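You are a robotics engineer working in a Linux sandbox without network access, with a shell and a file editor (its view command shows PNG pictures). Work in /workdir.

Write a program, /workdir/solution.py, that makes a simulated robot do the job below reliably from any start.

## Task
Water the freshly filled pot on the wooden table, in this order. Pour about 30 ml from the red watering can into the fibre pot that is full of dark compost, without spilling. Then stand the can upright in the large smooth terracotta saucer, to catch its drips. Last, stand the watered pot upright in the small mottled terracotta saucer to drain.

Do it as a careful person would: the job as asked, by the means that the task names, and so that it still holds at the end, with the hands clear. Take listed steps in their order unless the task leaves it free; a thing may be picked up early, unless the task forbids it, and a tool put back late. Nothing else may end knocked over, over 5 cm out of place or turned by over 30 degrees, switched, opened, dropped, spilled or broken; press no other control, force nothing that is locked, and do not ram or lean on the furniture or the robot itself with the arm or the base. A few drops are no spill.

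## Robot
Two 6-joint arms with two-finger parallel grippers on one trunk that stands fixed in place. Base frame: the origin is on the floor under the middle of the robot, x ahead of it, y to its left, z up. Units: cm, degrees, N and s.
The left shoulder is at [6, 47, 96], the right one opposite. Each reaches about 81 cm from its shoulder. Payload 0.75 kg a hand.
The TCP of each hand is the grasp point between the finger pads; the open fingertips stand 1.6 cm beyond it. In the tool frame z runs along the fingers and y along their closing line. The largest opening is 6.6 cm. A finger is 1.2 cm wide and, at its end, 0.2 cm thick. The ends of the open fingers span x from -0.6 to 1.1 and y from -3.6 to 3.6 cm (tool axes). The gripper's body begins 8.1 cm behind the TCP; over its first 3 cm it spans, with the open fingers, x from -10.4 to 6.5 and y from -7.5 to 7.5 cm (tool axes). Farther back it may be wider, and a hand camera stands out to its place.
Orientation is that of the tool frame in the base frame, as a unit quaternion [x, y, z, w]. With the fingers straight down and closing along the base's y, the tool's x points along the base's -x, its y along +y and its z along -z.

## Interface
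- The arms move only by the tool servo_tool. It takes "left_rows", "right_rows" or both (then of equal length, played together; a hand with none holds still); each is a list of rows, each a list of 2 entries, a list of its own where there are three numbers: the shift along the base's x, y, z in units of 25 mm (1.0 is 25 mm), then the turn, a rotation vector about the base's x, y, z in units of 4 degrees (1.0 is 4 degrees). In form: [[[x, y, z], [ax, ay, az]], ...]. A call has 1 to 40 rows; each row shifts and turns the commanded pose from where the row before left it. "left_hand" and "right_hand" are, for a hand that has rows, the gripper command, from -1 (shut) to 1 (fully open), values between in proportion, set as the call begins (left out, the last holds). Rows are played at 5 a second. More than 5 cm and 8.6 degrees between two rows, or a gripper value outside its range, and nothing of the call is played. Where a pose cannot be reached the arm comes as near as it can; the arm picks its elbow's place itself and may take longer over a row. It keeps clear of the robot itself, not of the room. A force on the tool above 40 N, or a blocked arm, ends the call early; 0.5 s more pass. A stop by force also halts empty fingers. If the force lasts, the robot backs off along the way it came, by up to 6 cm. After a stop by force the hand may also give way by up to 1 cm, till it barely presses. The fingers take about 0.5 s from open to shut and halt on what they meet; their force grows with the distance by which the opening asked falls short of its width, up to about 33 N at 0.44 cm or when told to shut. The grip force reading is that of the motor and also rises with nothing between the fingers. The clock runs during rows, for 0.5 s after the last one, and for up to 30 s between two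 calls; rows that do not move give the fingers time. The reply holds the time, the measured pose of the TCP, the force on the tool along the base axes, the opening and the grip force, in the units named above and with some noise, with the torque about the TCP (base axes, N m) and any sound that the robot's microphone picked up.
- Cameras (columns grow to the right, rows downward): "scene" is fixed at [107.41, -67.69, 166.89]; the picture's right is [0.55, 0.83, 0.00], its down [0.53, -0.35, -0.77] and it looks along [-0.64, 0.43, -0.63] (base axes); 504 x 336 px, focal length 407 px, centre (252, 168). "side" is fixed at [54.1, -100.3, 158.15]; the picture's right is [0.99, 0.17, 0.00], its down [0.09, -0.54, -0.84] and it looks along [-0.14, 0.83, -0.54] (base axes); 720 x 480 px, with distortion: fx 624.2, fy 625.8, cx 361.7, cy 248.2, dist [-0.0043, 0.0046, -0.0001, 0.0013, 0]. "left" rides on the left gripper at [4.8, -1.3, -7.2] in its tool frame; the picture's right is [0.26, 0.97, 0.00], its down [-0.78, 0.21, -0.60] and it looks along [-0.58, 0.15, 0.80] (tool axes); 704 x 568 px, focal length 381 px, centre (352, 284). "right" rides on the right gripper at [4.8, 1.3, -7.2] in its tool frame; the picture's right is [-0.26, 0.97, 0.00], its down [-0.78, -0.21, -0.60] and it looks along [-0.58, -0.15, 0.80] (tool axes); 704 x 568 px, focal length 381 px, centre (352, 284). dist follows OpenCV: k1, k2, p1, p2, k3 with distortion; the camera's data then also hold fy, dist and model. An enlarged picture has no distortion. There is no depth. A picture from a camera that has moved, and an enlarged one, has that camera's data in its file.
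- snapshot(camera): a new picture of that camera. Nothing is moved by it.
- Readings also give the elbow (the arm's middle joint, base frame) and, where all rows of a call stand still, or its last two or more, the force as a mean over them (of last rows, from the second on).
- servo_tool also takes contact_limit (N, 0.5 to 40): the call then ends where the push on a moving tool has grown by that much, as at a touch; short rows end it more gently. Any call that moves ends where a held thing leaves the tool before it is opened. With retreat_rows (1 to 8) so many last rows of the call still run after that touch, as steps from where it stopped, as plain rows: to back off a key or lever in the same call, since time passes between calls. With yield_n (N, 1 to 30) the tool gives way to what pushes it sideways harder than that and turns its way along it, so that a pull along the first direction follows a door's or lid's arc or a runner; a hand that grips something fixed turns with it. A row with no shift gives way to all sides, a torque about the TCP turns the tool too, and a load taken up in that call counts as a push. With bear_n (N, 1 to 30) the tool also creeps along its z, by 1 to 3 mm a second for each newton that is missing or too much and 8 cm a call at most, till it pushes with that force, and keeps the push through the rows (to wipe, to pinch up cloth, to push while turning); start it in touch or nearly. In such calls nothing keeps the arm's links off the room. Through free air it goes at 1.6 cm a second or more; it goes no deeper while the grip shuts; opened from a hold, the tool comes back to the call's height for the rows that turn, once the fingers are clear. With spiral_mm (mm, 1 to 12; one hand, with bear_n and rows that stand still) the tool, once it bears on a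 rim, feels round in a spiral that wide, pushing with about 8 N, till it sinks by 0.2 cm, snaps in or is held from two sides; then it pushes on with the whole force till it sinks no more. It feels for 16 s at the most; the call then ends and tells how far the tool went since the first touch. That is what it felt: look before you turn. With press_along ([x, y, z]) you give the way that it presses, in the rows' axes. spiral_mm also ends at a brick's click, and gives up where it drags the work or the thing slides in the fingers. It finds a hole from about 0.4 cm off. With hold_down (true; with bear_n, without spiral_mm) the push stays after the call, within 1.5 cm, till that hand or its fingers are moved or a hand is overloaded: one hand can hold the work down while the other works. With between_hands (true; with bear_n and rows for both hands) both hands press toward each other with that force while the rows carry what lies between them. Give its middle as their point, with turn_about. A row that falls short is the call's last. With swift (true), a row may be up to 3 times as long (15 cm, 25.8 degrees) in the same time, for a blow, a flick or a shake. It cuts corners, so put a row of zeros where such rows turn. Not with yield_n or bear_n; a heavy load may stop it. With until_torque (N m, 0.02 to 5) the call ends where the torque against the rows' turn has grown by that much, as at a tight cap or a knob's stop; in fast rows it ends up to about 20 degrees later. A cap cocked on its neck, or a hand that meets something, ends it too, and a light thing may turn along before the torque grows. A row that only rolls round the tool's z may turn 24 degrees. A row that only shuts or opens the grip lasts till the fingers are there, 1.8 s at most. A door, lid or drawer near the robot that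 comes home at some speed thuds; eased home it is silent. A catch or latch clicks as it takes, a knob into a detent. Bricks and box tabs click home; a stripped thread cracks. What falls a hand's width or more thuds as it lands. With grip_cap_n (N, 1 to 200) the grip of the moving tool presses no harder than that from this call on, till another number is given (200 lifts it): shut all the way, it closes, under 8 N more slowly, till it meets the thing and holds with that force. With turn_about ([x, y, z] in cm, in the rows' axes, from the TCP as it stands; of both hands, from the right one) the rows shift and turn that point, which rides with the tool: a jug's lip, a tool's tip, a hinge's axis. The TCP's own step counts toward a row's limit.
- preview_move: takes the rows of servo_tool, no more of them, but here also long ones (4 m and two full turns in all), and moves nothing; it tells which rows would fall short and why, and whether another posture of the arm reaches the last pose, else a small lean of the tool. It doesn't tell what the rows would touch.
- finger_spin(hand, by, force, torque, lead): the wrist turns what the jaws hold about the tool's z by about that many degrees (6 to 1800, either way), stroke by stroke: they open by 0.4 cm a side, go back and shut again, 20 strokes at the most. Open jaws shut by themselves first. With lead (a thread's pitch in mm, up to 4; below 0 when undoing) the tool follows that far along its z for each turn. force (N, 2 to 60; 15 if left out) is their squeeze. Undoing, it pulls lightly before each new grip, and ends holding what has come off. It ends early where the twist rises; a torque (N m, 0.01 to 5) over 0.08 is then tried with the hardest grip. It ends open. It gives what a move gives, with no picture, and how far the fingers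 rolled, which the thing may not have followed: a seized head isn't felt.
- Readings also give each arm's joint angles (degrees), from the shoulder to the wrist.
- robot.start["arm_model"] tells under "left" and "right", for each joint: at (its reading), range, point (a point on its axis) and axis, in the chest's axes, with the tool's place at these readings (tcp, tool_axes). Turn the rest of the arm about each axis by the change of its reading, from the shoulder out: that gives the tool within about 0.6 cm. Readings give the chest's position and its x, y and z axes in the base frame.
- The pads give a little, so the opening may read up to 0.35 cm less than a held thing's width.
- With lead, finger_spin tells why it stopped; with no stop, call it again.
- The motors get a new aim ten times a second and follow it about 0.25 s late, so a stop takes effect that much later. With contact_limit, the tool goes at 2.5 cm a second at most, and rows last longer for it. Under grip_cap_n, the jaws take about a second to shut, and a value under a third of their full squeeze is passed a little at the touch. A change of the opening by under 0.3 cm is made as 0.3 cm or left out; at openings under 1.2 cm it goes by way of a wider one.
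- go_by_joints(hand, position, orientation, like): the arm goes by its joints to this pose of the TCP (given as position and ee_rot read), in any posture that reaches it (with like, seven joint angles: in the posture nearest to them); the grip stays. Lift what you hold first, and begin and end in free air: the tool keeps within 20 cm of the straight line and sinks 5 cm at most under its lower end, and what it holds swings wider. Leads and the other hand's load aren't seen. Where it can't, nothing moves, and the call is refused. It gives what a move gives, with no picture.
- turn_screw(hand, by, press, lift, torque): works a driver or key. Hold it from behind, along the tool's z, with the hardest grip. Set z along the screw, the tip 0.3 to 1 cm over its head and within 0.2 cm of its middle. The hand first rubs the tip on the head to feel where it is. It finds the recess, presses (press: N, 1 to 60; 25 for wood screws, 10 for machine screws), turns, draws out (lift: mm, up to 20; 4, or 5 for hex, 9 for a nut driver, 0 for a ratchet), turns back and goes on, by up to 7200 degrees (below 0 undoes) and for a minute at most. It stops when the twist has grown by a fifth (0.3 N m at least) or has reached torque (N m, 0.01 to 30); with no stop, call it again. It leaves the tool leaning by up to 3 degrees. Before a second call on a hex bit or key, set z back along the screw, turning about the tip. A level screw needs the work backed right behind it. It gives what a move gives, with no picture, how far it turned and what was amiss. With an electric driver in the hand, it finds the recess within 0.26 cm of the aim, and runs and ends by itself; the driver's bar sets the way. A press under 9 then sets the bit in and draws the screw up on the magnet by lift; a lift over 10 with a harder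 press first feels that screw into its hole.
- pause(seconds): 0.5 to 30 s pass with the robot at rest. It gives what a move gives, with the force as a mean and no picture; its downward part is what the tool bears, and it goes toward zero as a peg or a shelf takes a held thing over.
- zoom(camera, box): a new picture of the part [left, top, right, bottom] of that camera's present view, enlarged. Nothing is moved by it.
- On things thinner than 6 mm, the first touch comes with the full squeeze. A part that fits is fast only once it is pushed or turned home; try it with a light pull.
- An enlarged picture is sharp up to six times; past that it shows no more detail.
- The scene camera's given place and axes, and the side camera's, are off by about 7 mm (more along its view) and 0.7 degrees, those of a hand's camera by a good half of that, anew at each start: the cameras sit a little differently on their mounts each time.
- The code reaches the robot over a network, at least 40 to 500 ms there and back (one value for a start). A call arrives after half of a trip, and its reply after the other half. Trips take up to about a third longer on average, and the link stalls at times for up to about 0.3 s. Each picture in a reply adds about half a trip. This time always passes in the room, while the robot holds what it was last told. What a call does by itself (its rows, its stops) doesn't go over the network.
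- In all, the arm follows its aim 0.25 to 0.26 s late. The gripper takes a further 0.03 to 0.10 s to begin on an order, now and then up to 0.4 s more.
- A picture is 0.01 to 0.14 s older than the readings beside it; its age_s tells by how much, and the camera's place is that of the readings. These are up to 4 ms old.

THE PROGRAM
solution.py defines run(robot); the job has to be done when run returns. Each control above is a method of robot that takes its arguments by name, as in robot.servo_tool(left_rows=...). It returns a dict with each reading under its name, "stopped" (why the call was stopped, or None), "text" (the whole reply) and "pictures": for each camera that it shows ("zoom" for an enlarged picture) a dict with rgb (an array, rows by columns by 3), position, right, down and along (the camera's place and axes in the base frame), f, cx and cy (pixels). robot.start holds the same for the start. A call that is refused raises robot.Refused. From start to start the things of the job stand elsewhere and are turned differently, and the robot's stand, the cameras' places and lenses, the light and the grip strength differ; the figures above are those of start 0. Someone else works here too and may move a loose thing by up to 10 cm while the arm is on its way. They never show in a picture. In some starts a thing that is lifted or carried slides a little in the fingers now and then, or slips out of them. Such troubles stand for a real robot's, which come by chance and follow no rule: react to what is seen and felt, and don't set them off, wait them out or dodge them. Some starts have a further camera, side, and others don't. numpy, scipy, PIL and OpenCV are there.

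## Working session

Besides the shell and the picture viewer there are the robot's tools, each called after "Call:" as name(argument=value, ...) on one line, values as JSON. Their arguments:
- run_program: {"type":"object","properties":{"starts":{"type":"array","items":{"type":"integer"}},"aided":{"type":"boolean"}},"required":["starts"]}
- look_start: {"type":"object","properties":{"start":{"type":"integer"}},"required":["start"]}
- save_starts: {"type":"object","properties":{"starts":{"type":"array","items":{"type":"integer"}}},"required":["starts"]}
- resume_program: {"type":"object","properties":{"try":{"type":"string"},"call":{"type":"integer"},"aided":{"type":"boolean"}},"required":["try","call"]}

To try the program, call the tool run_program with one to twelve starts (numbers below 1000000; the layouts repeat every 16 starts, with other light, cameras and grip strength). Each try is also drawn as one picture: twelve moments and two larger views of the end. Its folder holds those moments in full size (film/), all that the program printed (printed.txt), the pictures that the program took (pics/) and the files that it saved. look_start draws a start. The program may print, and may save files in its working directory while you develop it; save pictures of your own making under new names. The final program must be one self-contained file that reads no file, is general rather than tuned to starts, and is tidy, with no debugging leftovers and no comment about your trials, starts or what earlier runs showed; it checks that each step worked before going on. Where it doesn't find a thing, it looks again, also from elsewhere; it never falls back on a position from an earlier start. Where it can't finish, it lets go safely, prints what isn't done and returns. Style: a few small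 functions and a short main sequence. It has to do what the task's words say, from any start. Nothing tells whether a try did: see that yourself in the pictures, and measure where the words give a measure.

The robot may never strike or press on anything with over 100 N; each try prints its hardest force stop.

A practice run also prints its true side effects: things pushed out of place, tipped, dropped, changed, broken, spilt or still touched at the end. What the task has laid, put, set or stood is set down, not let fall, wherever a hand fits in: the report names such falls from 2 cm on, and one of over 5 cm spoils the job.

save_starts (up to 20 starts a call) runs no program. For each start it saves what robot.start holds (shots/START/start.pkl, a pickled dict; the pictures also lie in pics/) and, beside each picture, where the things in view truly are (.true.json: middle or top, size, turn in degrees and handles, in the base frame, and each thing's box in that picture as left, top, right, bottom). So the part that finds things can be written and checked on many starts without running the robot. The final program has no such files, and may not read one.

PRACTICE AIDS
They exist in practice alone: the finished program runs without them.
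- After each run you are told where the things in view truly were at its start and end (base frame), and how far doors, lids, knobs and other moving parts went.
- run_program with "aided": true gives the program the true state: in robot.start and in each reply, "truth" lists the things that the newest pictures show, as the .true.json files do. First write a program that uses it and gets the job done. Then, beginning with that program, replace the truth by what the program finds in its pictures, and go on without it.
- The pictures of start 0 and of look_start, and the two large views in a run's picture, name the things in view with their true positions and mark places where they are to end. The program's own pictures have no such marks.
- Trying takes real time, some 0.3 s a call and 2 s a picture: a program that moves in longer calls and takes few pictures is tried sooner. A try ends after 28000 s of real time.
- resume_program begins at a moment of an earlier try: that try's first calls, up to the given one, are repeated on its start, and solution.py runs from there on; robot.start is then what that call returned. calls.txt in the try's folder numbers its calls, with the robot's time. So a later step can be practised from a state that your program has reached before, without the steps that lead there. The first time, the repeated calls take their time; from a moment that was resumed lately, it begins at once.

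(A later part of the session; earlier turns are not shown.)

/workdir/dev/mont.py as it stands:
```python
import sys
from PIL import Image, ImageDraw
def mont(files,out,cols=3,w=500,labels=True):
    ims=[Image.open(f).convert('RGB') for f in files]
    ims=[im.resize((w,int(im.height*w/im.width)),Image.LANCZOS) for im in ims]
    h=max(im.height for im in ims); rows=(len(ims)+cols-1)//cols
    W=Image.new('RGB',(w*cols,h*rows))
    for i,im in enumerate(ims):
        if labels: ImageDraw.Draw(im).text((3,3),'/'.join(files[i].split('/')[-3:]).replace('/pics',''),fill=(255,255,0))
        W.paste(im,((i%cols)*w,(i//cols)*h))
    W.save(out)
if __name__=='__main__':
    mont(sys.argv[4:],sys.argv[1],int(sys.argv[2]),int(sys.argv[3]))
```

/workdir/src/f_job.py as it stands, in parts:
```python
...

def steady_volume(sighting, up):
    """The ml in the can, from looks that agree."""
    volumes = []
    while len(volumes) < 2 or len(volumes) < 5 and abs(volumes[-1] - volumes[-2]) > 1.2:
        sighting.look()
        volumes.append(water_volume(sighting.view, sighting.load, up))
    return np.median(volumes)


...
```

Call:
run_program(starts=[100,101,102,103,104,105,106,107,108,109,110,111])

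```text
start 100: the program ran to its end; ended at 223 s after 139 calls; force stops 0; side effects: none; picture: runs/024_start100/film.png
truly, at the start (base frame, cm): small watering can middle [57.0, -25.3, 93.3], turned 90.0 degrees; filled fibre pot middle [53.7, 5.4, 89.5], turned 136.0 degrees; plant saucer middle [42.4, -19.8, 86.4], turned 99.0 degrees; plant saucer middle [60.2, 25.3, 86.0], turned 92.0 degrees; wooden plant label middle [42.9, 19.6, 85.7], turned 165.0 degrees; wooden plant label middle [43.0, 19.6, 85.5], turned 165.0 degrees; wooden plant label middle [42.9, 19.6, 85.3], turned 165.0 degrees; wooden plant label middle [42.9, 19.6, 85.1], turned 166.0 degrees; plant mister middle [45.0, -88.0, 96.2], turned 30.0 degrees; wooden pot tamper middle [42.0, 35.0, 88.3], turned 90.0 degrees; bamboo tray middle [56.6, 5.4, 86.1], turned 92.0 degrees
truly, at the end (base frame, cm): small watering can middle [46.7, -20.4, 94.1], turned 170.0 degrees; filled fibre pot middle [60.4, 25.4, 88.5], turned 151.0 degrees; plant saucer middle [42.4, -19.8, 86.4], turned 99.0 degrees; plant saucer middle [60.2, 25.3, 86.0], turned 92.0 degrees; wooden pot tamper middle [42.0, 35.0, 88.3], turned 90.0 degrees; empty fibre pot middle [42.5, 45.0, 87.9], turned 150.0 degrees; kitchen roll middle [46.0, 61.0, 96.5], turned 90.0 degrees; wooden plant label middle [42.9, 19.6, 85.7], turned 165.0 degrees; wooden plant label middle [43.0, 19.6, 85.5], turned 165.0 degrees; lid middle [56.5, 52.5, 90.6], turned 90.0 degrees; jar of coriander seed middle [56.5, 52.5, 87.9], turned 90.0 degrees; steel seed scoop middle [60.5, 33.5, 85.4], turned -5.0 degrees; empty fibre pot middle [66.5, -40.0, 87.9], turned 130.0 degrees
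 222.6 Done: 29 ml poured, and the can and the pot stand in their saucers.

start 101: the program ran to its end; ended at 212 s after 154 calls; force stops 0; side effects: none; picture: runs/024_start101/film.png
truly, at the start (base frame, cm): small watering can middle [60.1, -20.5, 93.3], turned 103.0 degrees; filled fibre pot middle [53.7, 5.4, 89.5], turned 136.0 degrees; plant saucer middle [42.6, -13.9, 86.4], turned 175.0 degrees; plant saucer middle [55.0, 23.0, 86.0], turned 90.0 degrees; plant mister trigger middle [42.3, -89.5, 103.0], turned to -0.0 degrees (shut 0.0, open 20.0); wooden plant label middle [42.9, 19.6, 85.7], turned 165.0 degrees; wooden plant label middle [43.0, 19.6, 85.5], turned 165.0 degrees; wooden plant label middle [42.9, 19.6, 85.3], turned 165.0 degrees; wooden plant label middle [42.9, 19.6, 85.1], turned 166.0 degrees; plant mister middle [45.0, -88.0, 96.2], turned 30.0 degrees; bamboo tray middle [56.6, 5.4, 86.1], turned 92.0 degrees; wooden pot tamper middle [42.0, 35.0, 88.3], turned 90.0 degrees
truly, at the end (base frame, cm): small watering can middle [47.1, -14.7, 94.1], turned 173.0 degrees; filled fibre pot middle [55.1, 23.9, 88.5], turned 152.0 degrees; plant saucer middle [42.6, -13.9, 86.4], turned 175.0 degrees; plant saucer middle [55.0, 23.0, 86.0], turned 90.0 degrees; wooden pot tamper middle [42.0, 35.0, 88.3], turned 90.0 degrees; empty fibre pot middle [42.5, 45.0, 87.9], turned 150.0 degrees; kitchen roll middle [46.0, 61.0, 96.5], turned 90.0 degrees; wooden plant label middle [42.9, 19.6, 85.7], turned 165.0 degrees; wooden plant label middle [43.0, 19.6, 85.5], turned 165.0 degrees; wooden plant label middle [42.9, 19.6, 85.3], turned 165.0 degrees; wooden plant label middle [42.9, 19.6, 85.1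], turned 166.0 degrees; lid middle [56.5, 52.5, 90.6], turned 90.0 degrees; jar of coriander seed middle [56.5, 52.5, 87.9], turned 90.0 degrees; steel seed scoop middle [60.5, 33.5, 85.4], turned -5.0 degrees; empty fibre pot middle [66.5, -40.0, 87.9], turned 130.0 degrees
truly, parts that move: plant mister trigger turns from 0 (shut) to 20 (open) degrees: -0 at the start, -0 to -0 on the way, -0 at the end
 121.0 Setback: the large saucer does not show where it should.
 211.8 Done: 28 ml poured, and the can and the pot stand in their saucers.

start 102: the program ran to its end; ended at 191 s after 134 calls; force stops 0; side effects: none; picture: runs/024_start102/film.png
truly, at the start (base frame, cm): small watering can middle [62.0, -30.3, 93.3], turned 90.0 degrees; filled fibre pot middle [58.7, 0.5, 89.5], turned 136.0 degrees; plant saucer middle [46.5, -32.6, 86.4], turned 176.0 degrees; plant saucer middle [64.1, 18.8, 86.0], turned -156.0 degrees; wooden plant label middle [47.9, 14.6, 85.7], turned 165.0 degrees; wooden plant label middle [48.0, 14.6, 85.5], turned 165.0 degrees; wooden plant label middle [47.9, 14.6, 85.3], turned 165.0 degrees; wooden plant label middle [47.9, 14.6, 85.1], turned 166.0 degrees; wooden pot tamper middle [47.0, 30.0, 88.3], turned 90.0 degrees; plant mister middle [50.0, -93.0, 96.2], turned 30.0 degrees; bamboo tray middle [61.6, 0.5, 86.1], turned 92.0 degrees
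truly, at the end (base frame, cm): small watering can middle [50.1, -35.3, 94.1], turned 146.0 degrees; filled fibre pot middle [63.7, 19.6, 88.5], turned 165.0 degrees; plant saucer middle [46.5, -32.6, 86.4], turned 176.0 degrees; plant saucer middle [64.0, 18.9, 86.0], turned -155.0 degrees; kitchen roll middle [51.0, 56.0, 96.5], turned 90.0 degrees; empty fibre pot middle [47.5, 40.0, 87.9], turned 150.0 degrees; wooden pot tamper middle [47.0, 30.0, 88.3], turned 90.0 degrees; lid middle [61.5, 47.5, 90.6], turned 90.0 degrees; wooden plant label middle [47.9, 14.6, 85.7], turned 165.0 degrees; wooden plant label middle [48.0, 14.6, 85.5], turned 165.0 degrees; jar of coriander seed middle [61.5, 47.5, 87.9], turned 90.0 degrees
 191.0 Done: 31 ml poured, and the can and the pot stand in their saucers.

start 103: the program ran to its end; ended at 213 s after 134 calls; force stops 0; side effects: none; picture: runs/024_start103/film.png
truly, at the start (base frame, cm): small watering can middle [57.0, -20.3, 93.3], turned 90.0 degrees; filled fibre pot middle [53.7, 10.4, 89.5], turned 136.0 degrees; plant saucer middle [41.8, -17.6, 86.4], turned -83.0 degrees; plant saucer middle [61.6, 30.6, 86.0], turned -95.0 degrees; plant mister trigger middle [42.3, -84.5, 103.0], turned to -0.0 degrees (shut 0.0, open 20.0); plant mister middle [45.0, -83.0, 96.2], turned 30.0 degrees; wooden plant label middle [42.9, 24.6, 85.7], turned 165.0 degrees; wooden plant label middle [43.0, 24.6, 85.5], turned 165.0 degrees; wooden plant label middle [42.9, 24.6, 85.3], turned 165.0 degrees; wooden plant label middle [42.9, 24.6, 85.1], turned 166.0 degrees; wooden pot tamper middle [42.0, 40.0, 88.3], turned 90.0 degrees; bamboo tray middle [56.6, 10.4, 86.1], turned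 92.0 degrees
truly, at the end (base frame, cm): small watering can middle [45.8, -19.2, 94.1], turned 158.0 degrees; filled fibre pot middle [61.6, 30.7, 88.5], turned 151.0 degrees; plant saucer middle [41.8, -17.6, 86.4], turned -83.0 degrees; plant saucer middle [61.6, 30.6, 86.0], turned -95.0 degrees; wooden pot tamper middle [42.0, 40.0, 88.3], turned 90.0 degrees; empty fibre pot middle [42.5, 50.0, 87.9], turned 150.0 degrees; wooden plant label middle [42.9, 24.6, 85.7], turned 165.0 degrees; wooden plant label middle [43.0, 24.6, 85.5], turned 165.0 degrees; wooden plant label middle [42.9, 24.6, 85.3], turned 165.0 degrees; wooden plant label middle [42.9, 24.6, 85.1], turned 166.0 degrees; kitchen roll middle [46.0, 66.0, 96.5], turned 90.0 degrees; lid middle [56.5, 57.5, 90.6], turned 90.0 degrees; steel seed scoop middle [60.5, 38.5, 85.4], turned -5.0 degrees; jar of coriander seed middle [56.5, 57.5, 87.9], turned 90.0 degrees; empty fibre pot middle [66.5, -35.0, 87.9], turned 130.0 degrees
truly, parts that move: plant mister trigger turns from 0 (shut) to 20 (open) degrees: -0 at the start, -0 to -0 on the way, -0 at the end
 213.2 Done: 31 ml poured, and the can and the pot stand in their saucers.

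start 104: the program ran to its end; ended at 277 s after 216 calls; force stops 0; side effects: none; picture: runs/024_start104/film.png
truly, at the start (base frame, cm): small watering can middle [52.0, -20.3, 93.3], turned 90.0 degrees; filled fibre pot middle [48.7, 10.4, 89.5], turned 136.0 degrees; plant saucer middle [38.8, -8.9, 86.4], turned 0.0 degrees; plant saucer middle [53.7, 28.2, 86.0], turned -6.0 degrees; plant mister middle [40.0, -83.0, 96.2], turned 30.0 degrees; wooden plant label middle [37.9, 24.6, 85.7], turned 165.0 degrees; wooden plant label middle [38.0, 24.6, 85.5], turned 165.0 degrees; wooden plant label middle [37.9, 24.6, 85.3], turned 165.0 degrees; wooden plant label middle [37.9, 24.6, 85.1], turned 166.0 degrees; bamboo tray middle [51.6, 10.4, 86.1], turned 92.0 degrees; wooden pot tamper middle [37.0, 40.0, 88.3], turned 90.0 degrees; bowl of vermiculite middle [57.0, -80.0, 87.5], turned 90.0 degrees
truly, at the end (base frame, cm): small watering can middle [43.4, -9.0, 94.1], turned -176.0 degrees; filled fibre pot middle [53.9, 27.9, 88.5], turned 151.0 degrees; plant saucer middle [38.8, -8.9, 86.4], turned 0.0 degrees; plant saucer middle [53.7, 28.2, 86.0], turned -6.0 degrees; wooden pot tamper middle [37.0, 40.0, 88.3], turned 90.0 degrees; empty fibre pot middle [37.5, 50.0, 87.9], turned 150.0 degrees; wooden plant label middle [37.9, 24.6, 85.7], turned 165.0 degrees; wooden plant label middle [38.0, 24.6, 85.5], turned 165.0 degrees; wooden plant label middle [37.9, 24.6, 85.1], turned 166.0 degrees; kitchen roll middle [41.0, 66.0, 96.5], turned 90.0 degrees; lid middle [51.5, 57.5, 90.6], turned 90.0 degrees; steel seed scoop middle [55.5, 38.5, 85.4], turned -5.0 degrees; empty fibre pot middle [61.5, -35.0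, 87.9], turned 130.0 degrees; jar of coriander seed middle [51.5, 57.5, 87.9], turned 90.0 degrees; plant label marked coriander middle [61.0, 50.0, 85.1], turned 102.0 degrees; bamboo tray middle [51.6, 10.4, 86.1], turned 92.0 degrees
 108.8 Setback: the large saucer does not show where it should.
 150.1 Setback: the large saucer was not found.
 187.4 Setback: the large saucer was not found.
 277.0 Done: 29 ml poured, and the can and the pot stand in their saucers.

start 105: the program ran to its end; ended at 161 s after 117 calls; force stops 0; side effects: none; picture: runs/024_start105/film.png
truly, at the start (base frame, cm): small watering can middle [55.8, -18.8, 93.3], turned -13.0 degrees; filled fibre pot middle [53.7, 0.5, 89.5], turned 136.0 degrees; plant saucer middle [42.4, -35.7, 86.4], turned -100.0 degrees; plant saucer middle [55.0, 18.0, 86.0], turned 90.0 degrees; wooden plant label middle [42.9, 14.6, 85.7], turned 165.0 degrees; wooden plant label middle [43.0, 14.6, 85.5], turned 165.0 degrees; wooden plant label middle [42.9, 14.6, 85.3], turned 165.0 degrees; wooden plant label middle [42.9, 14.6, 85.1], turned 166.0 degrees; wooden pot tamper middle [42.0, 30.0, 88.3], turned 90.0 degrees; bamboo tray middle [56.6, 0.5, 86.1], turned 92.0 degrees; empty fibre pot middle [42.5, 40.0, 87.9], turned 150.0 degrees
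truly, at the end (base frame, cm): small watering can middle [55.8, -18.8, 93.3], turned -13.0 degrees; filled fibre pot middle [53.7, 0.5, 89.5], turned 136.0 degrees; plant saucer middle [42.4, -35.7, 86.4], turned -100.0 degrees; plant saucer middle [55.0, 18.0, 86.0], turned 90.0 degrees; kitchen roll middle [46.0, 56.0, 96.5], turned 90.0 degrees; empty fibre pot middle [42.5, 40.0, 87.9], turned 150.0 degrees; wooden pot tamper middle [42.0, 30.0, 88.3], turned 90.0 degrees; lid middle [56.5, 47.5, 90.6], turned 90.0 degrees; jar of coriander seed middle [56.5, 47.5, 87.9], turned 90.0 degrees; wooden plant label middle [42.9, 14.6, 85.7], turned 165.0 degrees; wooden plant label middle [43.0, 14.6, 85.5], turned 165.0 degrees; wooden plant label middle [42.9, 14.6, 85.3], turned 165.0 degrees; wooden plant label middle [42.9, 14.6, 85.1], turned 166.0 degrees; steel seed scoop middle [60.5, 28.5, 85.4], turned -5.0 degrees; empty fibre pot middle [66.5, -45.0, 87.9], turned 130.0 degrees
  16.1 Setback: the watering can does not show where it should.
  47.6 Setback: the watering can does not show where it should.
  78.8 Setback: the watering can does not show where it should.
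 110.5 Setback: the watering can does not show where it should.
 142.0 Setback: the watering can does not show where it should.
 161.0 Not done, as the watering can does not show where it should: watering the pot, standing the can in the large saucer, standing the pot in the small saucer.

start 106: the program ran to its end; ended at 217 s after 134 calls; force stops 0; side effects: none; picture: runs/024_start106/film.png
truly, at the start (base frame, cm): small watering can middle [62.0, -25.3, 93.3], turned 90.0 degrees; filled fibre pot middle [58.7, 5.4, 89.5], turned 136.0 degrees; plant saucer middle [46.8, -20.6, 86.4], turned 161.0 degrees; plant saucer middle [59.7, 24.0, 86.0], turned -83.0 degrees; wooden plant label middle [47.9, 19.6, 85.7], turned 165.0 degrees; wooden plant label middle [48.0, 19.6, 85.5], turned 165.0 degrees; wooden plant label middle [47.9, 19.6, 85.3], turned 165.0 degrees; wooden plant label middle [47.9, 19.6, 85.1], turned 166.0 degrees; plant mister middle [50.0, -88.0, 96.2], turned 30.0 degrees; wooden pot tamper middle [47.0, 35.0, 88.3], turned 90.0 degrees; bamboo tray middle [61.6, 5.4, 86.1], turned 92.0 degrees
truly, at the end (base frame, cm): small watering can middle [51.0, -22.0, 94.1], turned 163.0 degrees; filled fibre pot middle [59.6, 24.4, 88.5], turned 150.0 degrees; plant saucer middle [46.8, -20.6, 86.4], turned 161.0 degrees; plant saucer middle [59.7, 24.0, 86.0], turned -83.0 degrees; wooden pot tamper middle [47.0, 35.0, 88.3], turned 90.0 degrees; empty fibre pot middle [47.5, 45.0, 87.9], turned 150.0 degrees; kitchen roll middle [51.0, 61.0, 96.5], turned 90.0 degrees; wooden plant label middle [47.9, 19.6, 85.7], turned 165.0 degrees; lid middle [61.5, 52.5, 90.6], turned 90.0 degrees; jar of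 coriander seed middle [61.5, 52.5, 87.9], turned 90.0 degrees
 216.5 Done: 28 ml poured, and the can and the pot stand in their saucers.

start 107: the program ran to its end; ended at 168 s after 132 calls; force stops 0; side effects: none; picture: runs/024_start107/film.png
truly, at the start (base frame, cm): small watering can middle [54.3, -14.9, 93.3], turned -103.0 degrees; filled fibre pot middle [48.7, 10.4, 89.5], turned 136.0 degrees; plant saucer middle [37.2, -19.2, 86.4], turned -85.0 degrees; plant saucer middle [52.5, 28.2, 86.0], turned -101.0 degrees; plant mister trigger middle [37.3, -84.5, 103.0], turned to -0.0 degrees (shut 0.0, open 20.0); plant mister middle [40.0, -83.0, 96.2], turned 30.0 degrees; wooden plant label middle [37.9, 24.6, 85.7], turned 165.0 degrees; wooden plant label middle [38.0, 24.6, 85.5], turned 165.0 degrees; wooden plant label middle [37.9, 24.6, 85.3], turned 165.0 degrees; wooden plant label middle [37.9, 24.6, 85.1], turned 166.0 degrees; bamboo tray middle [51.6, 10.4, 86.1], turned 92.0 degrees; wooden pot tamper middle [37.0, 40.0, 88.3], turned 90.0 degrees; bowl of vermiculite middle [57.0, -80.0, 87.5], turned 90.0 degrees
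truly, at the end (base frame, cm): small watering can middle [54.3, -14.9, 93.3], turned -103.0 degrees; filled fibre pot middle [48.7, 10.4, 89.5], turned 136.0 degrees; plant saucer middle [37.2, -19.2, 86.4], turned -85.0 degrees; plant saucer middle [52.5, 28.2, 86.0], turned -101.0 degrees; wooden pot tamper middle [37.0, 40.0, 88.3], turned 90.0 degrees; empty fibre pot middle [37.5, 50.0, 87.9], turned 150.0 degrees; wooden plant label middle [37.9, 24.6, 85.7], turned 165.0 degrees; wooden plant label middle [38.0, 24.6, 85.5], turned 165.0 degrees; wooden plant label middle [37.9, 24.6, 85.3], turned 165.0 degrees; wooden plant label middle [37.9, 24.6, 85.1], turned 166.0 degrees; kitchen roll middle [41.0, 66.0, 96.5], turned 90.0 degrees; lid middle [51.5, 57.5, 90.6], turned 90.0 degrees; steel seed scoop middle [55.5, 38.5, 85.4], turned -5.0 degrees; empty fibre pot middle [61.5, -35.0, 87.9], turned 130.0 degrees; jar of coriander seed middle [51.5, 57.5, 87.9], turned 90.0 degrees; plant label marked coriander middle [61.0, 50.0, 85.1], turned 102.0 degrees
truly, parts that move: plant mister trigger turns from 0 (shut) to 20 (open) degrees: -0 at the start, -0 to -0 on the way, -0 at the end
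  21.3 Setback: the watering can does not show where it should.
  55.0 Setback: the watering can does not show where it should.
  88.0 Setback: the watering can does not show where it should.
 120.8 Setback: the watering can does not show where it should.
 153.9 Setback: the watering can does not show where it should.
 168.2 Not done, as the watering can does not show where it should: watering the pot, standing the can in the large saucer, standing the pot in the small saucer.

start 108: the program ran to its end; ended at 233 s after 150 calls; force stops 0; side effects: none; picture: runs/024_start108/film.png
truly, at the start (base frame, cm): small watering can middle [57.0, -25.3, 93.3], turned 90.0 degrees; filled fibre pot middle [53.7, 5.4, 89.5], turned 136.0 degrees; plant saucer middle [42.8, -19.7, 86.4], turned 7.0 degrees; plant saucer middle [53.8, 24.2, 86.0], turned 85.0 degrees; plant mister trigger middle [42.3, -89.5, 103.0], turned to -0.0 degrees (shut 0.0, open 20.0); wooden plant label middle [42.9, 19.6, 85.7], turned 165.0 degrees; wooden plant label middle [43.0, 19.6, 85.5], turned 165.0 degrees; wooden plant label middle [42.9, 19.6, 85.3], turned 165.0 degrees; wooden plant label middle [42.9, 19.6, 85.1], turned 166.0 degrees; plant mister middle [45.0, -88.0, 96.2], turned 30.0 degrees; bamboo tray middle [56.6, 5.4, 86.1], turned 92.0 degrees; wooden pot tamper middle [42.0, 35.0, 88.3], turned 90.0 degrees
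truly, at the end (base frame, cm): small watering can middle [46.9, -21.3, 94.1], turned 160.0 degrees; filled fibre pot middle [53.6, 25.0, 88.5], turned 150.0 degrees; plant saucer middle [42.8, -19.7, 86.4], turned 7.0 degrees; plant saucer middle [53.8, 24.2, 86.0], turned 84.0 degrees; wooden pot tamper middle [42.0, 35.0, 88.3], turned 90.0 degrees; empty fibre pot middle [42.5, 45.0, 87.9], turned 150.0 degrees; kitchen roll middle [46.0, 61.0, 96.5], turned 90.0 degrees; wooden plant label middle [42.9, 19.6, 85.7], turned 165.0 degrees; wooden plant label middle [43.0, 19.6, 85.5], turned 165.0 degrees; wooden plant label middle [42.9, 19.6, 85.3], turned 165.0 degrees; wooden plant label middle [42.9, 19.6, 85.1], turned 166.0 degrees; lid middle [56.5, 52.5, 90.6], turned 90.0 degrees; jar of coriander seed middle [56.5, 52.5, 87.9], turned 90.0 degrees; steel seed scoop middle [60.5, 33.5, 85.4], turned -5.0 degrees; empty fibre pot middle [66.5, -40.0, 87.9], turned 130.0 degrees
truly, parts that move: plant mister trigger turns from 0 (shut) to 20 (open) degrees: -0 at the start, -0 to -0 on the way, -0 at the end
 197.4 Setback: the small saucer does not show where it should.
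 232.6 Done: 28 ml poured, and the can and the pot stand in their saucers.

start 109: the program ran to its end; ended at 230 s after 140 calls; force stops 0; side effects: none; picture: runs/024_start109/film.png
truly, at the start (base frame, cm): small watering can middle [62.0, -25.3, 93.3], turned 90.0 degrees; filled fibre pot middle [58.7, 5.4, 89.5], turned 136.0 degrees; plant saucer middle [48.8, -22.6, 86.4], turned -1.0 degrees; plant saucer middle [60.0, 23.0, 86.0], turned 90.0 degrees; plant mister trigger middle [47.3, -89.5, 103.0], turned to -0.0 degrees (shut 0.0, open 20.0); wooden plant label middle [47.9, 19.6, 85.7], turned 165.0 degrees; wooden plant label middle [48.0, 19.6, 85.5], turned 165.0 degrees; wooden plant label middle [47.9, 19.6, 85.3], turned 165.0 degrees; wooden plant label middle [47.9, 19.6, 85.1], turned 166.0 degrees; plant mister middle [50.0, -88.0, 96.2], turned 30.0 degrees; wooden pot tamper middle [47.0, 35.0, 88.3], turned 90.0 degrees; bamboo tray middle [61.6, 5.4, 86.1], turned 92.0 degrees
truly, at the end (base frame, cm): small watering can middle [53.0, -24.6, 94.1], turned 157.0 degrees; filled fibre pot middle [59.8, 22.9, 88.5], turned 167.0 degrees; plant saucer middle [48.8, -22.6, 86.4], turned -1.0 degrees; plant saucer middle [60.0, 23.0, 86.0], turned 90.0 degrees; wooden pot tamper middle [47.0, 35.0, 88.3], turned 90.0 degrees; empty fibre pot middle [47.5, 45.0, 87.9], turned 150.0 degrees; kitchen roll middle [51.0, 61.0, 96.5], turned 90.0 degrees; wooden plant label middle [47.9, 19.6, 85.7], turned 165.0 degrees; wooden plant label middle [48.0, 19.6, 85.5], turned 165.0 degrees; wooden plant label middle [47.9, 19.6, 85.1], turned 166.0 degrees; lid middle [61.5, 52.5, 90.6], turned 90.0 degrees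; jar of coriander seed middle [61.5, 52.5, 87.9], turned 90.0 degrees; steel seed scoop middle [65.5, 33.5, 85.4], turned -5.0 degrees
truly, parts that move: plant mister trigger turns from 0 (shut) to 20 (open) degrees: -0 at the start, -0 to -0 on the way, -0 at the end
 230.3 Done: 32 ml poured, and the can and the pot stand in their saucers.

start 110: the program ran to its end; ended at 227 s after 137 calls; force stops 0; side effects: none; picture: runs/024_start110/film.png
truly, at the start (base frame, cm): small watering can middle [62.0, -30.3, 93.3], turned 90.0 degrees; filled fibre pot middle [58.7, 0.5, 89.5], turned 136.0 degrees; plant saucer middle [46.1, -30.6, 86.4], turned -96.0 degrees; plant saucer middle [61.5, 19.9, 86.0], turned 97.0 degrees; wooden plant label middle [47.9, 14.6, 85.7], turned 165.0 degrees; wooden plant label middle [48.0, 14.6, 85.5], turned 165.0 degrees; wooden plant label middle [47.9, 14.6, 85.3], turned 165.0 degrees; wooden plant label middle [47.9, 14.6, 85.1], turned 166.0 degrees; wooden pot tamper middle [47.0, 30.0, 88.3], turned 90.0 degrees; plant mister middle [50.0, -93.0, 96.2], turned 30.0 degrees; bamboo tray middle [61.6, 0.5, 86.1], turned 92.0 degrees
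truly, at the end (base frame, cm): small watering can middle [50.2, -32.1, 94.1], turned 158.0 degrees; filled fibre pot middle [61.6, 19.8, 88.5], turned 162.0 degrees; plant saucer middle [46.1, -30.6, 86.4], turned -96.0 degrees; plant saucer middle [61.5, 19.9, 86.0], turned 97.0 degrees; empty fibre pot middle [47.5, 40.0, 87.9], turned 150.0 degrees; kitchen roll middle [51.0, 56.0, 96.5], turned 90.0 degrees; wooden pot tamper middle [47.0, 30.0, 88.3], turned 90.0 degrees; lid middle [61.5, 47.5, 90.6], turned 90.0 degrees; wooden plant label middle [47.9, 14.6, 85.7], turned 165.0 degrees; jar of coriander seed middle [61.5, 47.5, 87.9], turned 90.0 degrees
 226.9 Done: 30 ml poured, and the can and the pot stand in their saucers.

start 111: the program ran to its end; ended at 199 s after 156 calls; force stops 0; side effects: none; picture: runs/024_start111/film.png
truly, at the start (base frame, cm): small watering can middle [63.2, -20.8, 93.3], turned -66.0 degrees; filled fibre pot middle [53.7, 5.4, 89.5], turned 136.0 degrees; plant saucer middle [40.4, -28.5, 86.4], turned -90.0 degrees; plant saucer middle [56.2, 24.2, 86.0], turned -172.0 degrees; plant mister trigger middle [42.3, -89.5, 103.0], turned to -0.0 degrees (shut 0.0, open 20.0); wooden plant label middle [42.9, 19.6, 85.7], turned 165.0 degrees; wooden plant label middle [43.0, 19.6, 85.5], turned 165.0 degrees; wooden plant label middle [42.9, 19.6, 85.3], turned 165.0 degrees; wooden plant label middle [42.9, 19.6, 85.1], turned 166.0 degrees; plant mister middle [45.0, -88.0, 96.2], turned 30.0 degrees; bamboo tray middle [56.6, 5.4, 86.1], turned 92.0 degrees; wooden pot tamper middle [42.0, 35.0, 88.3], turned 90.0 degrees
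truly, at the end (base frame, cm): small watering can middle [37.7, -24.9, 94.1], turned -56.0 degrees; filled fibre pot middle [55.9, 23.6, 88.5], turned 150.0 degrees; plant saucer middle [40.4, -28.5, 86.4], turned -90.0 degrees; plant saucer middle [56.2, 24.2, 86.0], turned -172.0 degrees; wooden pot tamper middle [42.0, 35.0, 88.3], turned 90.0 degrees; empty fibre pot middle [42.5, 45.0, 87.9], turned 150.0 degrees; kitchen roll middle [46.0, 61.0, 96.5], turned 90.0 degrees; wooden plant label middle [42.9, 19.6, 85.7], turned 165.0 degrees; wooden plant label middle [43.0, 19.6, 85.5], turned 165.0 degrees; wooden plant label middle [42.9, 19.6, 85.3], turned 165.0 degrees; lid middle [56.5, 52.5, 90.6], turned 90.0 degrees; wooden plant label middle [42.9, 19.6, 85.1], turned 166.0 degrees; jar of coriander seed middle [56.5, 52.5, 87.9], turned 90.0 degrees; steel seed scoop middle [60.5, 33.5, 85.4], turned -5.0 degrees; empty fibre pot middle [66.5, -40.0, 87.9], turned 130.0 degrees
truly, parts that move: plant mister trigger turns from 0 (shut) to 20 (open) degrees: -0 at the start, -0 to -0 on the way, -0 at the end
 170.5 Setback: the small saucer does not show where it should.
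 198.9 Done: 30 ml poured, and the can and the pot stand in their saucers.
```

```bash
cd /workdir; for s in 101 104 105 107 108 111; do echo == $s; grep -B3 "^Setback" runs/024_start$s/log.txt | cut -c1-170 | head -14; done; for s in 100 101 102 103 104 106 108 109 110 111; do echo == $s; grep "pick w\|vertical\|burst\|steady" runs/024_start$s/log.txt | sed 's/tool in thing//; s/steady_volume/V/; s/burst rest/B/; s/poured~.*//' | cut -c8-150 | awk '/^(V|B)/{printf "%s; ", $0; next} {print ""; print}' | grep . | cut -c1-520; done
```

```text
== 101
 121.0 watch [-38.  27.  68. -48.  67. -10.] eye [20. -6. 20.]
 121.0   see#49 waterin [ 41.51 -11.98  89.62] ypr [-10.2   1.2   6.5] [0.94, 0.94, 0.94] off 1.9 d 28
 121.0   see#49 large s [ 41.53 -12.79  82.85] ypr [-0.  -0.5  1.6] [0.47, 0.47, 0.48] off 1.6 d 32
Setback: the large saucer does not show where it should.
== 104
 108.8 watch [-37.  17.  84. -50.  65.  -4.] eye [20. -6. 20.]
 108.8   see#41 waterin [37.01 -8.1  88.57] ypr [ 2.6 -0.8  2.9] [0.31, 0.94, 0.94] off 2.2 d 27
 108.8   see#41 large s [39.12 -8.47 84.45] ypr [-0.1 -1.2  0.8] [0.0, 0.53, 0.5] off 2.3 d 31
Setback: the large saucer does not show where it should.
 121.8 watch [-64.  23.  54.  51. 105. 109.] eye [-16.   3.  39.]
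 132.4 watch [ -48.   31.   47.   -8.   50. -164.] eye [-5. 15. 36.]
 146.0 watch [-47. -12.  99.  49.  86. 112.] eye [-16.   3.  39.]
Setback: the large saucer was not found.
 163.7 watch [ -27.    8.   71.  -25.   65. -110.] eye [-7.  7. 39.]
 173.8 watch [ -43.   12.   80.  -25.   26. -135.] eye [-8. 22. 37.]
 185.5 watch [-10.  20.  58. -25. 115. -20.] eye [-11.   3.  34.]
Setback: the large saucer was not found.
== 105
   6.5 plan_grasp [-2.9  0.  15.8] ypr [-180.   16.  -90.] q [ -6.  36.  83. -86. -83. -13.]
  16.1   see#12 waterin [ 59.89 -17.77  84.83] ypr [163.4  -1.4  -4.6] [0.15, 0.15, 0.12] off 0.6 d 16
  16.1 pick FAILS the watering can does not show where it should
Setback: the watering can does not show where it should.
--
  35.0 plan_grasp [-2.9  0.  15.8] ypr [-180.   16.  -90.] q [ -6.  36.  83. -86. -83. -13.]
  47.6   see#21 waterin [ 58.12 -18.51  84.23] ypr [161.   -6.1  -0.1] [0.13, 0.15, 0.18] off 1.9 d 16
  47.6 pick FAILS the watering can does not show where it should
Setback: the watering can does not show where it should.
--
  66.5 plan_grasp [-2.9  0.  15.8] ypr [-180.   16.  -90.] q [ -6.  36.  83. -86. -83. -13.]
  78.8   see#30 waterin [ 58.59 -18.37  84.21] ypr [175.1  -4.1  -1.9] [0.0, 0.12, 0.24] off 1.5 d 16
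  78.8 pick FAILS the watering can does not show where it should
Setback: the watering can does not show where it should.
== 107
  16.1   see#14 waterin [ 53.35 -19.62  85.82] ypr [75.3 -3.2  2.4] [0.73, 0.73, 0.74] off 0.2 d 10
  21.3   see#15 waterin [ 53.46 -19.49  85.91] ypr [76.1 -3.   1.9] [0.53, 0.53, 0.53] off 0.2 d 5
  21.3 pick FAILS the watering can does not show where it should
Setback: the watering can does not show where it should.
--
  49.8   see#26 waterin [ 53.35 -19.64  85.81] ypr [75.2 -3.2  2.3] [0.74, 0.74, 0.74] off 0.2 d 10
  55.0   see#27 waterin [ 53.52 -19.43  85.91] ypr [76.2 -3.5  1.6] [0.54, 0.54, 0.53] off 0.3 d 6
  55.0 pick FAILS the watering can does not show where it should
Setback: the watering can does not show where it should.
--
  82.8   see#38 waterin [ 53.36 -19.63  85.84] ypr [75.2 -3.3  2.2] [0.75, 0.75, 0.75] off 0.2 d 10
  88.0   see#39 waterin [ 53.5  -19.43  85.93] ypr [76.6 -3.2  1.7] [0.54, 0.53, 0.54] off 0.3 d 6
  88.0 pick FAILS the watering can does not show where it should
Setback: the watering can does not show where it should.
== 108
 193.5 find small saucer [52.98 22.61] 0 [0.84]
 193.5 plan_seat [52.98 22.61 85.61] ypr [15.1  0.   0. ] q [-48.  17. 104.  59.  52. -99.]
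 197.4   see#58 small s [52.98 22.61 85.  ] ypr [0. 0. 0.] [0.0, 0.0, 0.0] off 0.0 d 16
Setback: the small saucer does not show where it should.
== 111
 168.5 aim load in target [-2.91  0.63  5.09] ypr [-0.2  2.  -4.4]
 170.5 bring err [-0.16  0.02  0.05 -0.01 -0.23 -0.07] width 4.73
 170.5   see#58 small s [55.07 24.08 85.06] ypr [-0.1  0.   0.4] [0.58, 0.58, 0.54] off 0.3 d 16
Setback: the small saucer does not show where it should.
== 100
pick width 0.72 force 32.7  [-2.76  0.29 15.79] ypr [ -0.7 -15.1 -88.8] bias [ 0.   0.  -0.3] ypr [-0.   1.1 -2.5] mount [-0.12  0.38  0.14] 0.
vertical [-0.03 -0.07  1.  ] by pot [-0.03 -0.06  1.  ] by arm [-0.06 -0.01  1.  ]
V 265.6 lip [-1.34  0.06 10.22]; B 24.4 tilt 33.3 s 1.77 ; V 264.7 lip [-1.24 -0.02 10.  ]; B 24.4 tilt 34.2 s 1.77 ; V 257.8 lip [-1.19  0.2  10.39]; B 24.4 tilt 34.4 s 3.00 ; V 252.5 lip [-1.22  0.02 10.16]; B 24.4 tilt 34.6 s 3.00 ; V 244.8 lip [-1.22  0.05 10.22]; B 24.4 tilt 34.9 s 3.00 ; V 236.9 lip [-1.18 -0.01 10.14]; 
pick width 5.15 force 4.4  [-0.05  0.    3.86] ypr [179.5  49.9 179.3] bias [0.   0.   0.49] ypr [-0.  -0.2  2.9] mount [-0.06  0.24 -0.31] 1.0
== 101
pick width 0.6 force 32.8  [-3.24  0.56 15.86] ypr [  0.6 -16.3 -90.6] bias [0.   0.   0.24] ypr [-0.  -3.9 -1.8] mount [ 0.11 -0.23  0.54] 1.0
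vertical [ 0.03 -0.06  1.  ] by pot [ 0.02 -0.06  1.  ] by arm [ 0.06 -0.12  0.99]
V 264.7 lip [-0.92 -0.1  10.31]; B 24.5 tilt 33.3 s 1.77 ; V 264.7 lip [-1.   -0.27 10.3 ]; B 24.5 tilt 34.2 s 1.77 ; V 259.7 lip [-0.96 -0.1  10.27]; B 24.5 tilt 34.3 s 3.00 ; V 254.0 lip [-1.08  0.08 10.34]; B 24.5 tilt 34.5 s 3.00 ; V 245.2 lip [-0.9  -0.12 10.33]; B 24.5 tilt 34.9 s 3.00 ; V 238.9 lip [-1.06 -0.08 10.25]; B 24.5 tilt 35.1 s 1.89 ; V 236.2 lip [-1.02 -0.09 10.29]; 
pick width 5.01 force 5.6  [0.   0.22 3.7 ] ypr [179.3  49.3 179.5] bias [0.   0.   0.08] ypr [-0.  -0.1  4.2] mount [-0.05 -0.12 -0.56] 0.98
== 102
pick width 0.7 force 28.2  [-2.83  0.33 15.82] ypr [ -0.5 -15.3 -89.6] bias [ 0.    0.   -0.17] ypr [ 0.  -0.2 -2.3] mount [-0.21  0.22  0.24] 
vertical [0.08 0.01 1.  ] by pot [0.1  0.01 0.99] by arm [0.08 0.02 1.  ]
V 265.0 lip [-1.23  0.01 10.15]; B 24.3 tilt 33.3 s 1.77 ; V 261.6 lip [-0.92 -0.04 10.47]; B 24.3 tilt 34.3 s 1.77 ; V 254.7 lip [-1.18 -0.13 10.46]; B 24.3 tilt 34.5 s 3.00 ; V 244.0 lip [-1.2   0.09 10.39]; B 24.3 tilt 34.9 s 2.43 ; V 233.6 lip [-1.16  0.1  10.46]; 
pick width 4.85 force 3.8  [-0.35  0.3   3.25] ypr [ 150.6   48.7 -179.7] bias [ 0.    0.   -0.85] ypr [-0.   4.2 -1.1] mount [0.04 0.13 0.25] 
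== 103
pick width 0.57 force 32.9  [-2.88  0.39 15.82] ypr [  0.2 -15.7 -90.2] bias [0.   0.   0.83] ypr [0.  1.8 1.2] mount [ 0.18 -0.54  0.27] 1.00
vertical [0.02 0.01 1.  ] by pot [0.01 0.03 1.  ] by arm [ 0.01 -0.05  1.  ]
V 262.4 lip [-1.19  0.02 10.33]; B 24.5 tilt 33.4 s 1.77 ; V 262.1 lip [-1.   -0.03 10.45]; B 24.5 tilt 34.3 s 1.77 ; V 255.5 lip [-1.03  0.16 10.52]; B 24.5 tilt 34.5 s 3.00 ; V 247.0 lip [-1.12  0.06 10.33]; B 24.5 tilt 34.8 s 3.00 ; V 237.7 lip [-1.05  0.09 10.57]; B 24.5 tilt 35.1 s 1.54 ; V 231.1 lip [-1.07  0.01 10.44]; 
pick width 4.94 force 4.8  [-0.25 -0.06  3.66] ypr [179.9  48.6 179.9] bias [ 0.    0.   -0.05] ypr [ 0.  -0.4 -2.2] mount [ 0.09 -0.04  0.14] 
== 104
pick width 0.8 force 20.0  [-3.06  0.34 15.85] ypr [-179.8   16.9   89.7] bias [ 0.    0.   -0.61] ypr [ 0.   1.2 -1.2] mount [ 0.11  0.36 -0.3
vertical [-0.05 -0.04  1.  ] by pot [-0.06 -0.03  1.  ] by arm [ 0.   -0.05  1.  ]
V 264.3 lip [-1.08 -0.16  9.91]; B 24.5 tilt 33.3 s 1.77 ; V 263.9 lip [-1.11 -0.02 10.32]; B 24.5 tilt 34.2 s 1.77 ; V 257.5 lip [-0.93 -0.07 10.32]; B 24.5 tilt 34.4 s 3.00 ; V 248.0 lip [-0.94 -0.08 10.28]; B 24.5 tilt 34.8 s 3.00 ; V 237.1 lip [-1.04 -0.11 10.38]; B 24.5 tilt 35.1 s 0.49 ; V 235.0 lip [-1.12 -0.05 10.19]; 
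pick width 5.15 force 3.4  [ 0.18 -0.14  3.74] ypr [-180.    47.8 -179.7] bias [0.   0.   0.57] ypr [-0.  -2.9  2.2] mount [ 0.11 -0.18  0.41] 
== 106
pick width 0.57 force 33.2  [-2.84  0.57 15.77] ypr [ -0.5 -16.4 -91.2] bias [0.  0.  0.9] ypr [ 0.   1.2 -0.9] mount [0.16 0.03 0.48] 0.85
vertical [ 0.02 -0.02  1.  ] by pot [ 0.02 -0.01  1.  ] by arm [ 0.09 -0.01  1.  ]
V 264.4 lip [-1.28  0.05 10.17]; B 24.5 tilt 33.3 s 1.77 ; V 262.6 lip [-1.15  0.02 10.25]; B 24.5 tilt 34.2 s 1.77 ; V 258.9 lip [-1.22  0.05 10.34]; B 24.5 tilt 35.2 s 1.77 ; V 250.3 lip [-1.19 -0.11 10.41]; B 24.5 tilt 35.5 s 2.91 ; V 236.3 lip [-1.17 -0.01 10.41]; 
pick width 4.94 force 4.8  [-0.15  0.06  3.43] ypr [-179.6   47.6 -179. ] bias [ 0.  0. -0.] ypr [ 0.  -0.   0.7] mount [ 0.1  -0.46  0.24] 1.0
== 108
pick width 0.63 force 22.5  [-2.99  0.68 15.79] ypr [  0.6 -17.  -90.9] bias [ 0.    0.   -0.05] ypr [-0.   2.6 -1.7] mount [-0.46 -0.23  0.23]
vertical [ 0.02 -0.03  1.  ] by pot [ 0.03 -0.02  1.  ] by arm [ 0.09 -0.03  1.  ]
V 264.9 lip [-1.15 -0.08 10.22]; B 24.5 tilt 33.3 s 1.77 ; V 264.8 lip [-1.18 -0.09 10.22]; B 24.5 tilt 34.2 s 1.77 ; V 260.0 lip [-1.21 -0.02 10.08]; B 24.5 tilt 34.3 s 3.00 ; V 254.3 lip [-1.29 -0.06  9.97]; B 24.5 tilt 34.5 s 3.00 ; V 247.1 lip [-1.22 -0.15 10.04]; B 24.5 tilt 34.8 s 3.00 ; V 240.1 lip [-1.24  0.    9.98]; B 24.5 tilt 35.0 s 2.11 ; V 236.5 lip [-1.24 -0.03 10.07]; 
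pick width 5.02 force 4.0  [-0.21  0.24  3.66] ypr [179.5  50.6 179.3] bias [ 0.    0.   -0.01] ypr [0. 2. 1.] mount [-0.02  0.02 -0.31] 1.00
== 109
pick width 0.53 force 22.4  [-3.17  0.61 15.92] ypr [  0.  -17.1 -91. ] bias [0.   0.   0.83] ypr [-0.  -0.8 -1. ] mount [-0.12  0.44 -0.11] 0.
vertical [0.07 0.07 1.  ] by pot [0.05 0.08 0.99] by arm [0.15 0.05 0.99]
V 257.1 lip [-1.16  0.11 10.09]; B 24.7 tilt 33.6 s 1.77 ; V 250.6 lip [-1.15  0.06 10.35]; B 24.7 tilt 33.8 s 3.00 ; V 240.0 lip [-1.05  0.   10.25]; B 24.7 tilt 34.2 s 3.00 ; V 230.7 lip [-1.19  0.03 10.38]; B 24.7 tilt 34.5 s 0.92 ; V 225.5 lip [-0.98  0.03 10.14]; 
pick width 4.85 force 4.6  [-0.17 -0.07  3.28] ypr [164.2  47.8 178.6] bias [0.   0.   0.11] ypr [-0.   2.7 -6.6] mount [-0.46  0.21  0.23] 0.9
== 110
pick width 0.68 force 33.5  [-2.93  0.61 15.8 ] ypr [ -0.9 -17.  -91.1] bias [0.   0.   0.02] ypr [-0.   0.1 -2.4] mount [-0.43  0.16  0.03] 0.
vertical [ 0.01 -0.03  1.  ] by pot [ 0.   -0.02  1.  ] by arm [ 0.05 -0.02  1.  ]
V 262.9 lip [-1.23 -0.   10.14]; B 24.4 tilt 33.4 s 1.77 ; V 263.3 lip [-1.2  -0.12  9.92]; B 24.4 tilt 34.2 s 1.77 ; V 257.5 lip [-1.08 -0.1  10.11]; B 24.4 tilt 34.4 s 3.00 ; V 248.2 lip [-1.21  0.08 10.04]; B 24.4 tilt 34.7 s 3.00 ; V 237.7 lip [-1.25  0.01  9.98]; B 24.4 tilt 35.1 s 1.18 ; V 232.8 lip [-1.18 -0.02  9.99]; 
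pick width 5.0 force 4.8  [-0.16  0.16  3.67] ypr [150.   50.5 179.8] bias [0.  0.  0.1] ypr [0. 1. 1.] mount [-0.11  0.18 -0.73] 1.00
== 111
pick width 0.72 force 33.1  [-3.06 -0.33 15.85] ypr [ 20.6 -14.8  83.1] bias [ 0.    0.   -1.03] ypr [-0.   2.5  2.2] mount [-0.16 -0.2  -0.54]
vertical [0.04 0.03 1.  ] by pot [0.04 0.03 1.  ] by arm [0.03 0.05 1.  ]
V 262.6 lip [-1.08 -0.13 10.22]; B 24.4 tilt 33.4 s 1.77 ; V 264.9 lip [-0.99 -0.15 10.33]; B 24.4 tilt 34.2 s 1.77 ; V 257.5 lip [-1.02  0.06 10.52]; B 24.4 tilt 34.4 s 3.00 ; V 249.6 lip [-0.91  0.05 10.5 ]; B 24.4 tilt 34.7 s 3.00 ; V 239.7 lip [-1.12  0.06 10.7 ]; B 24.4 tilt 35.1 s 2.04 ; V 232.4 lip [-1.04 -0.16 10.24]; 
pick width 4.73 force 5.2  [-0.23 -0.13  3.53] ypr [ 179.9   47.5 -179.8] bias [0.  0.  0.1] ypr [-0.   0.  -2.2] mount [ 0.36 -0.46  0.65] 0.9
```

```bash
cd /workdir && python3 dev/mont.py my/a.png 3 600 runs/024_start105/v012.jpg runs/024_start107/v015.jpg runs/024_start101/v049.jpg runs/024_start104/v041.jpg runs/024_start108/v058.jpg runs/024_start111/v058.jpg; head -8 runs/024_start105/log.txt; head -7 runs/024_start107/log.txt
```

```text
   0.0 find filled pot [53.78  1.75] 0 [0.77, 0.0, 0.23]
   0.0 find watering can [ 59.79 -18.36] 166 [1.0, 0.17, 0.3]
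   6.5 plan_grasp [-2.9  0.  15.8] ypr [-180.   16.  -90.] q [ -6.  36.  83. -86. -83. -13.]
  16.1   see#12 waterin [ 59.89 -17.77  84.83] ypr [163.4  -1.4  -4.6] [0.15, 0.15, 0.12] off 0.6 d 16
  16.1 pick FAILS the watering can does not show where it should
Setback: the watering can does not show where it should.
  35.0 find filled pot [53.78  1.75] 0 [0.76, 0.0, 0.19]
  35.0 find watering can [ 59.79 -18.37] 166 [1.0, 0.18, 0.3]
   0.0 find filled pot [49.68  8.62] 0 [0.77, 0.11, 0.0]
   0.0 find watering can [ 54.07 -20.76] 77 [1.0, 1.0, 0.18]
   5.5 plan_grasp [-2.9  0.  15.8] ypr [-180.   16.  -90.] q [ 65.  14. 121. -99.  82.  62.]
  11.6   see#12 waterin [ 53.53 -19.84  85.63] ypr [75.3 -3.3  1.5] [0.7, 0.71, 0.71] off 1.2 d 16
  13.9   see#13 waterin [ 53.43 -19.81  85.74] ypr [75.3 -3.3  1.8] [0.65, 0.65, 0.65] off 0.1 d 13
  16.1   see#14 waterin [ 53.35 -19.62  85.82] ypr [75.3 -3.2  2.4] [0.73, 0.73, 0.74] off 0.2 d 10
  21.3   see#15 waterin [ 53.46 -19.49  85.91] ypr [76.1 -3.   1.9] [0.53, 0.53, 0.53] off 0.2 d 5
```

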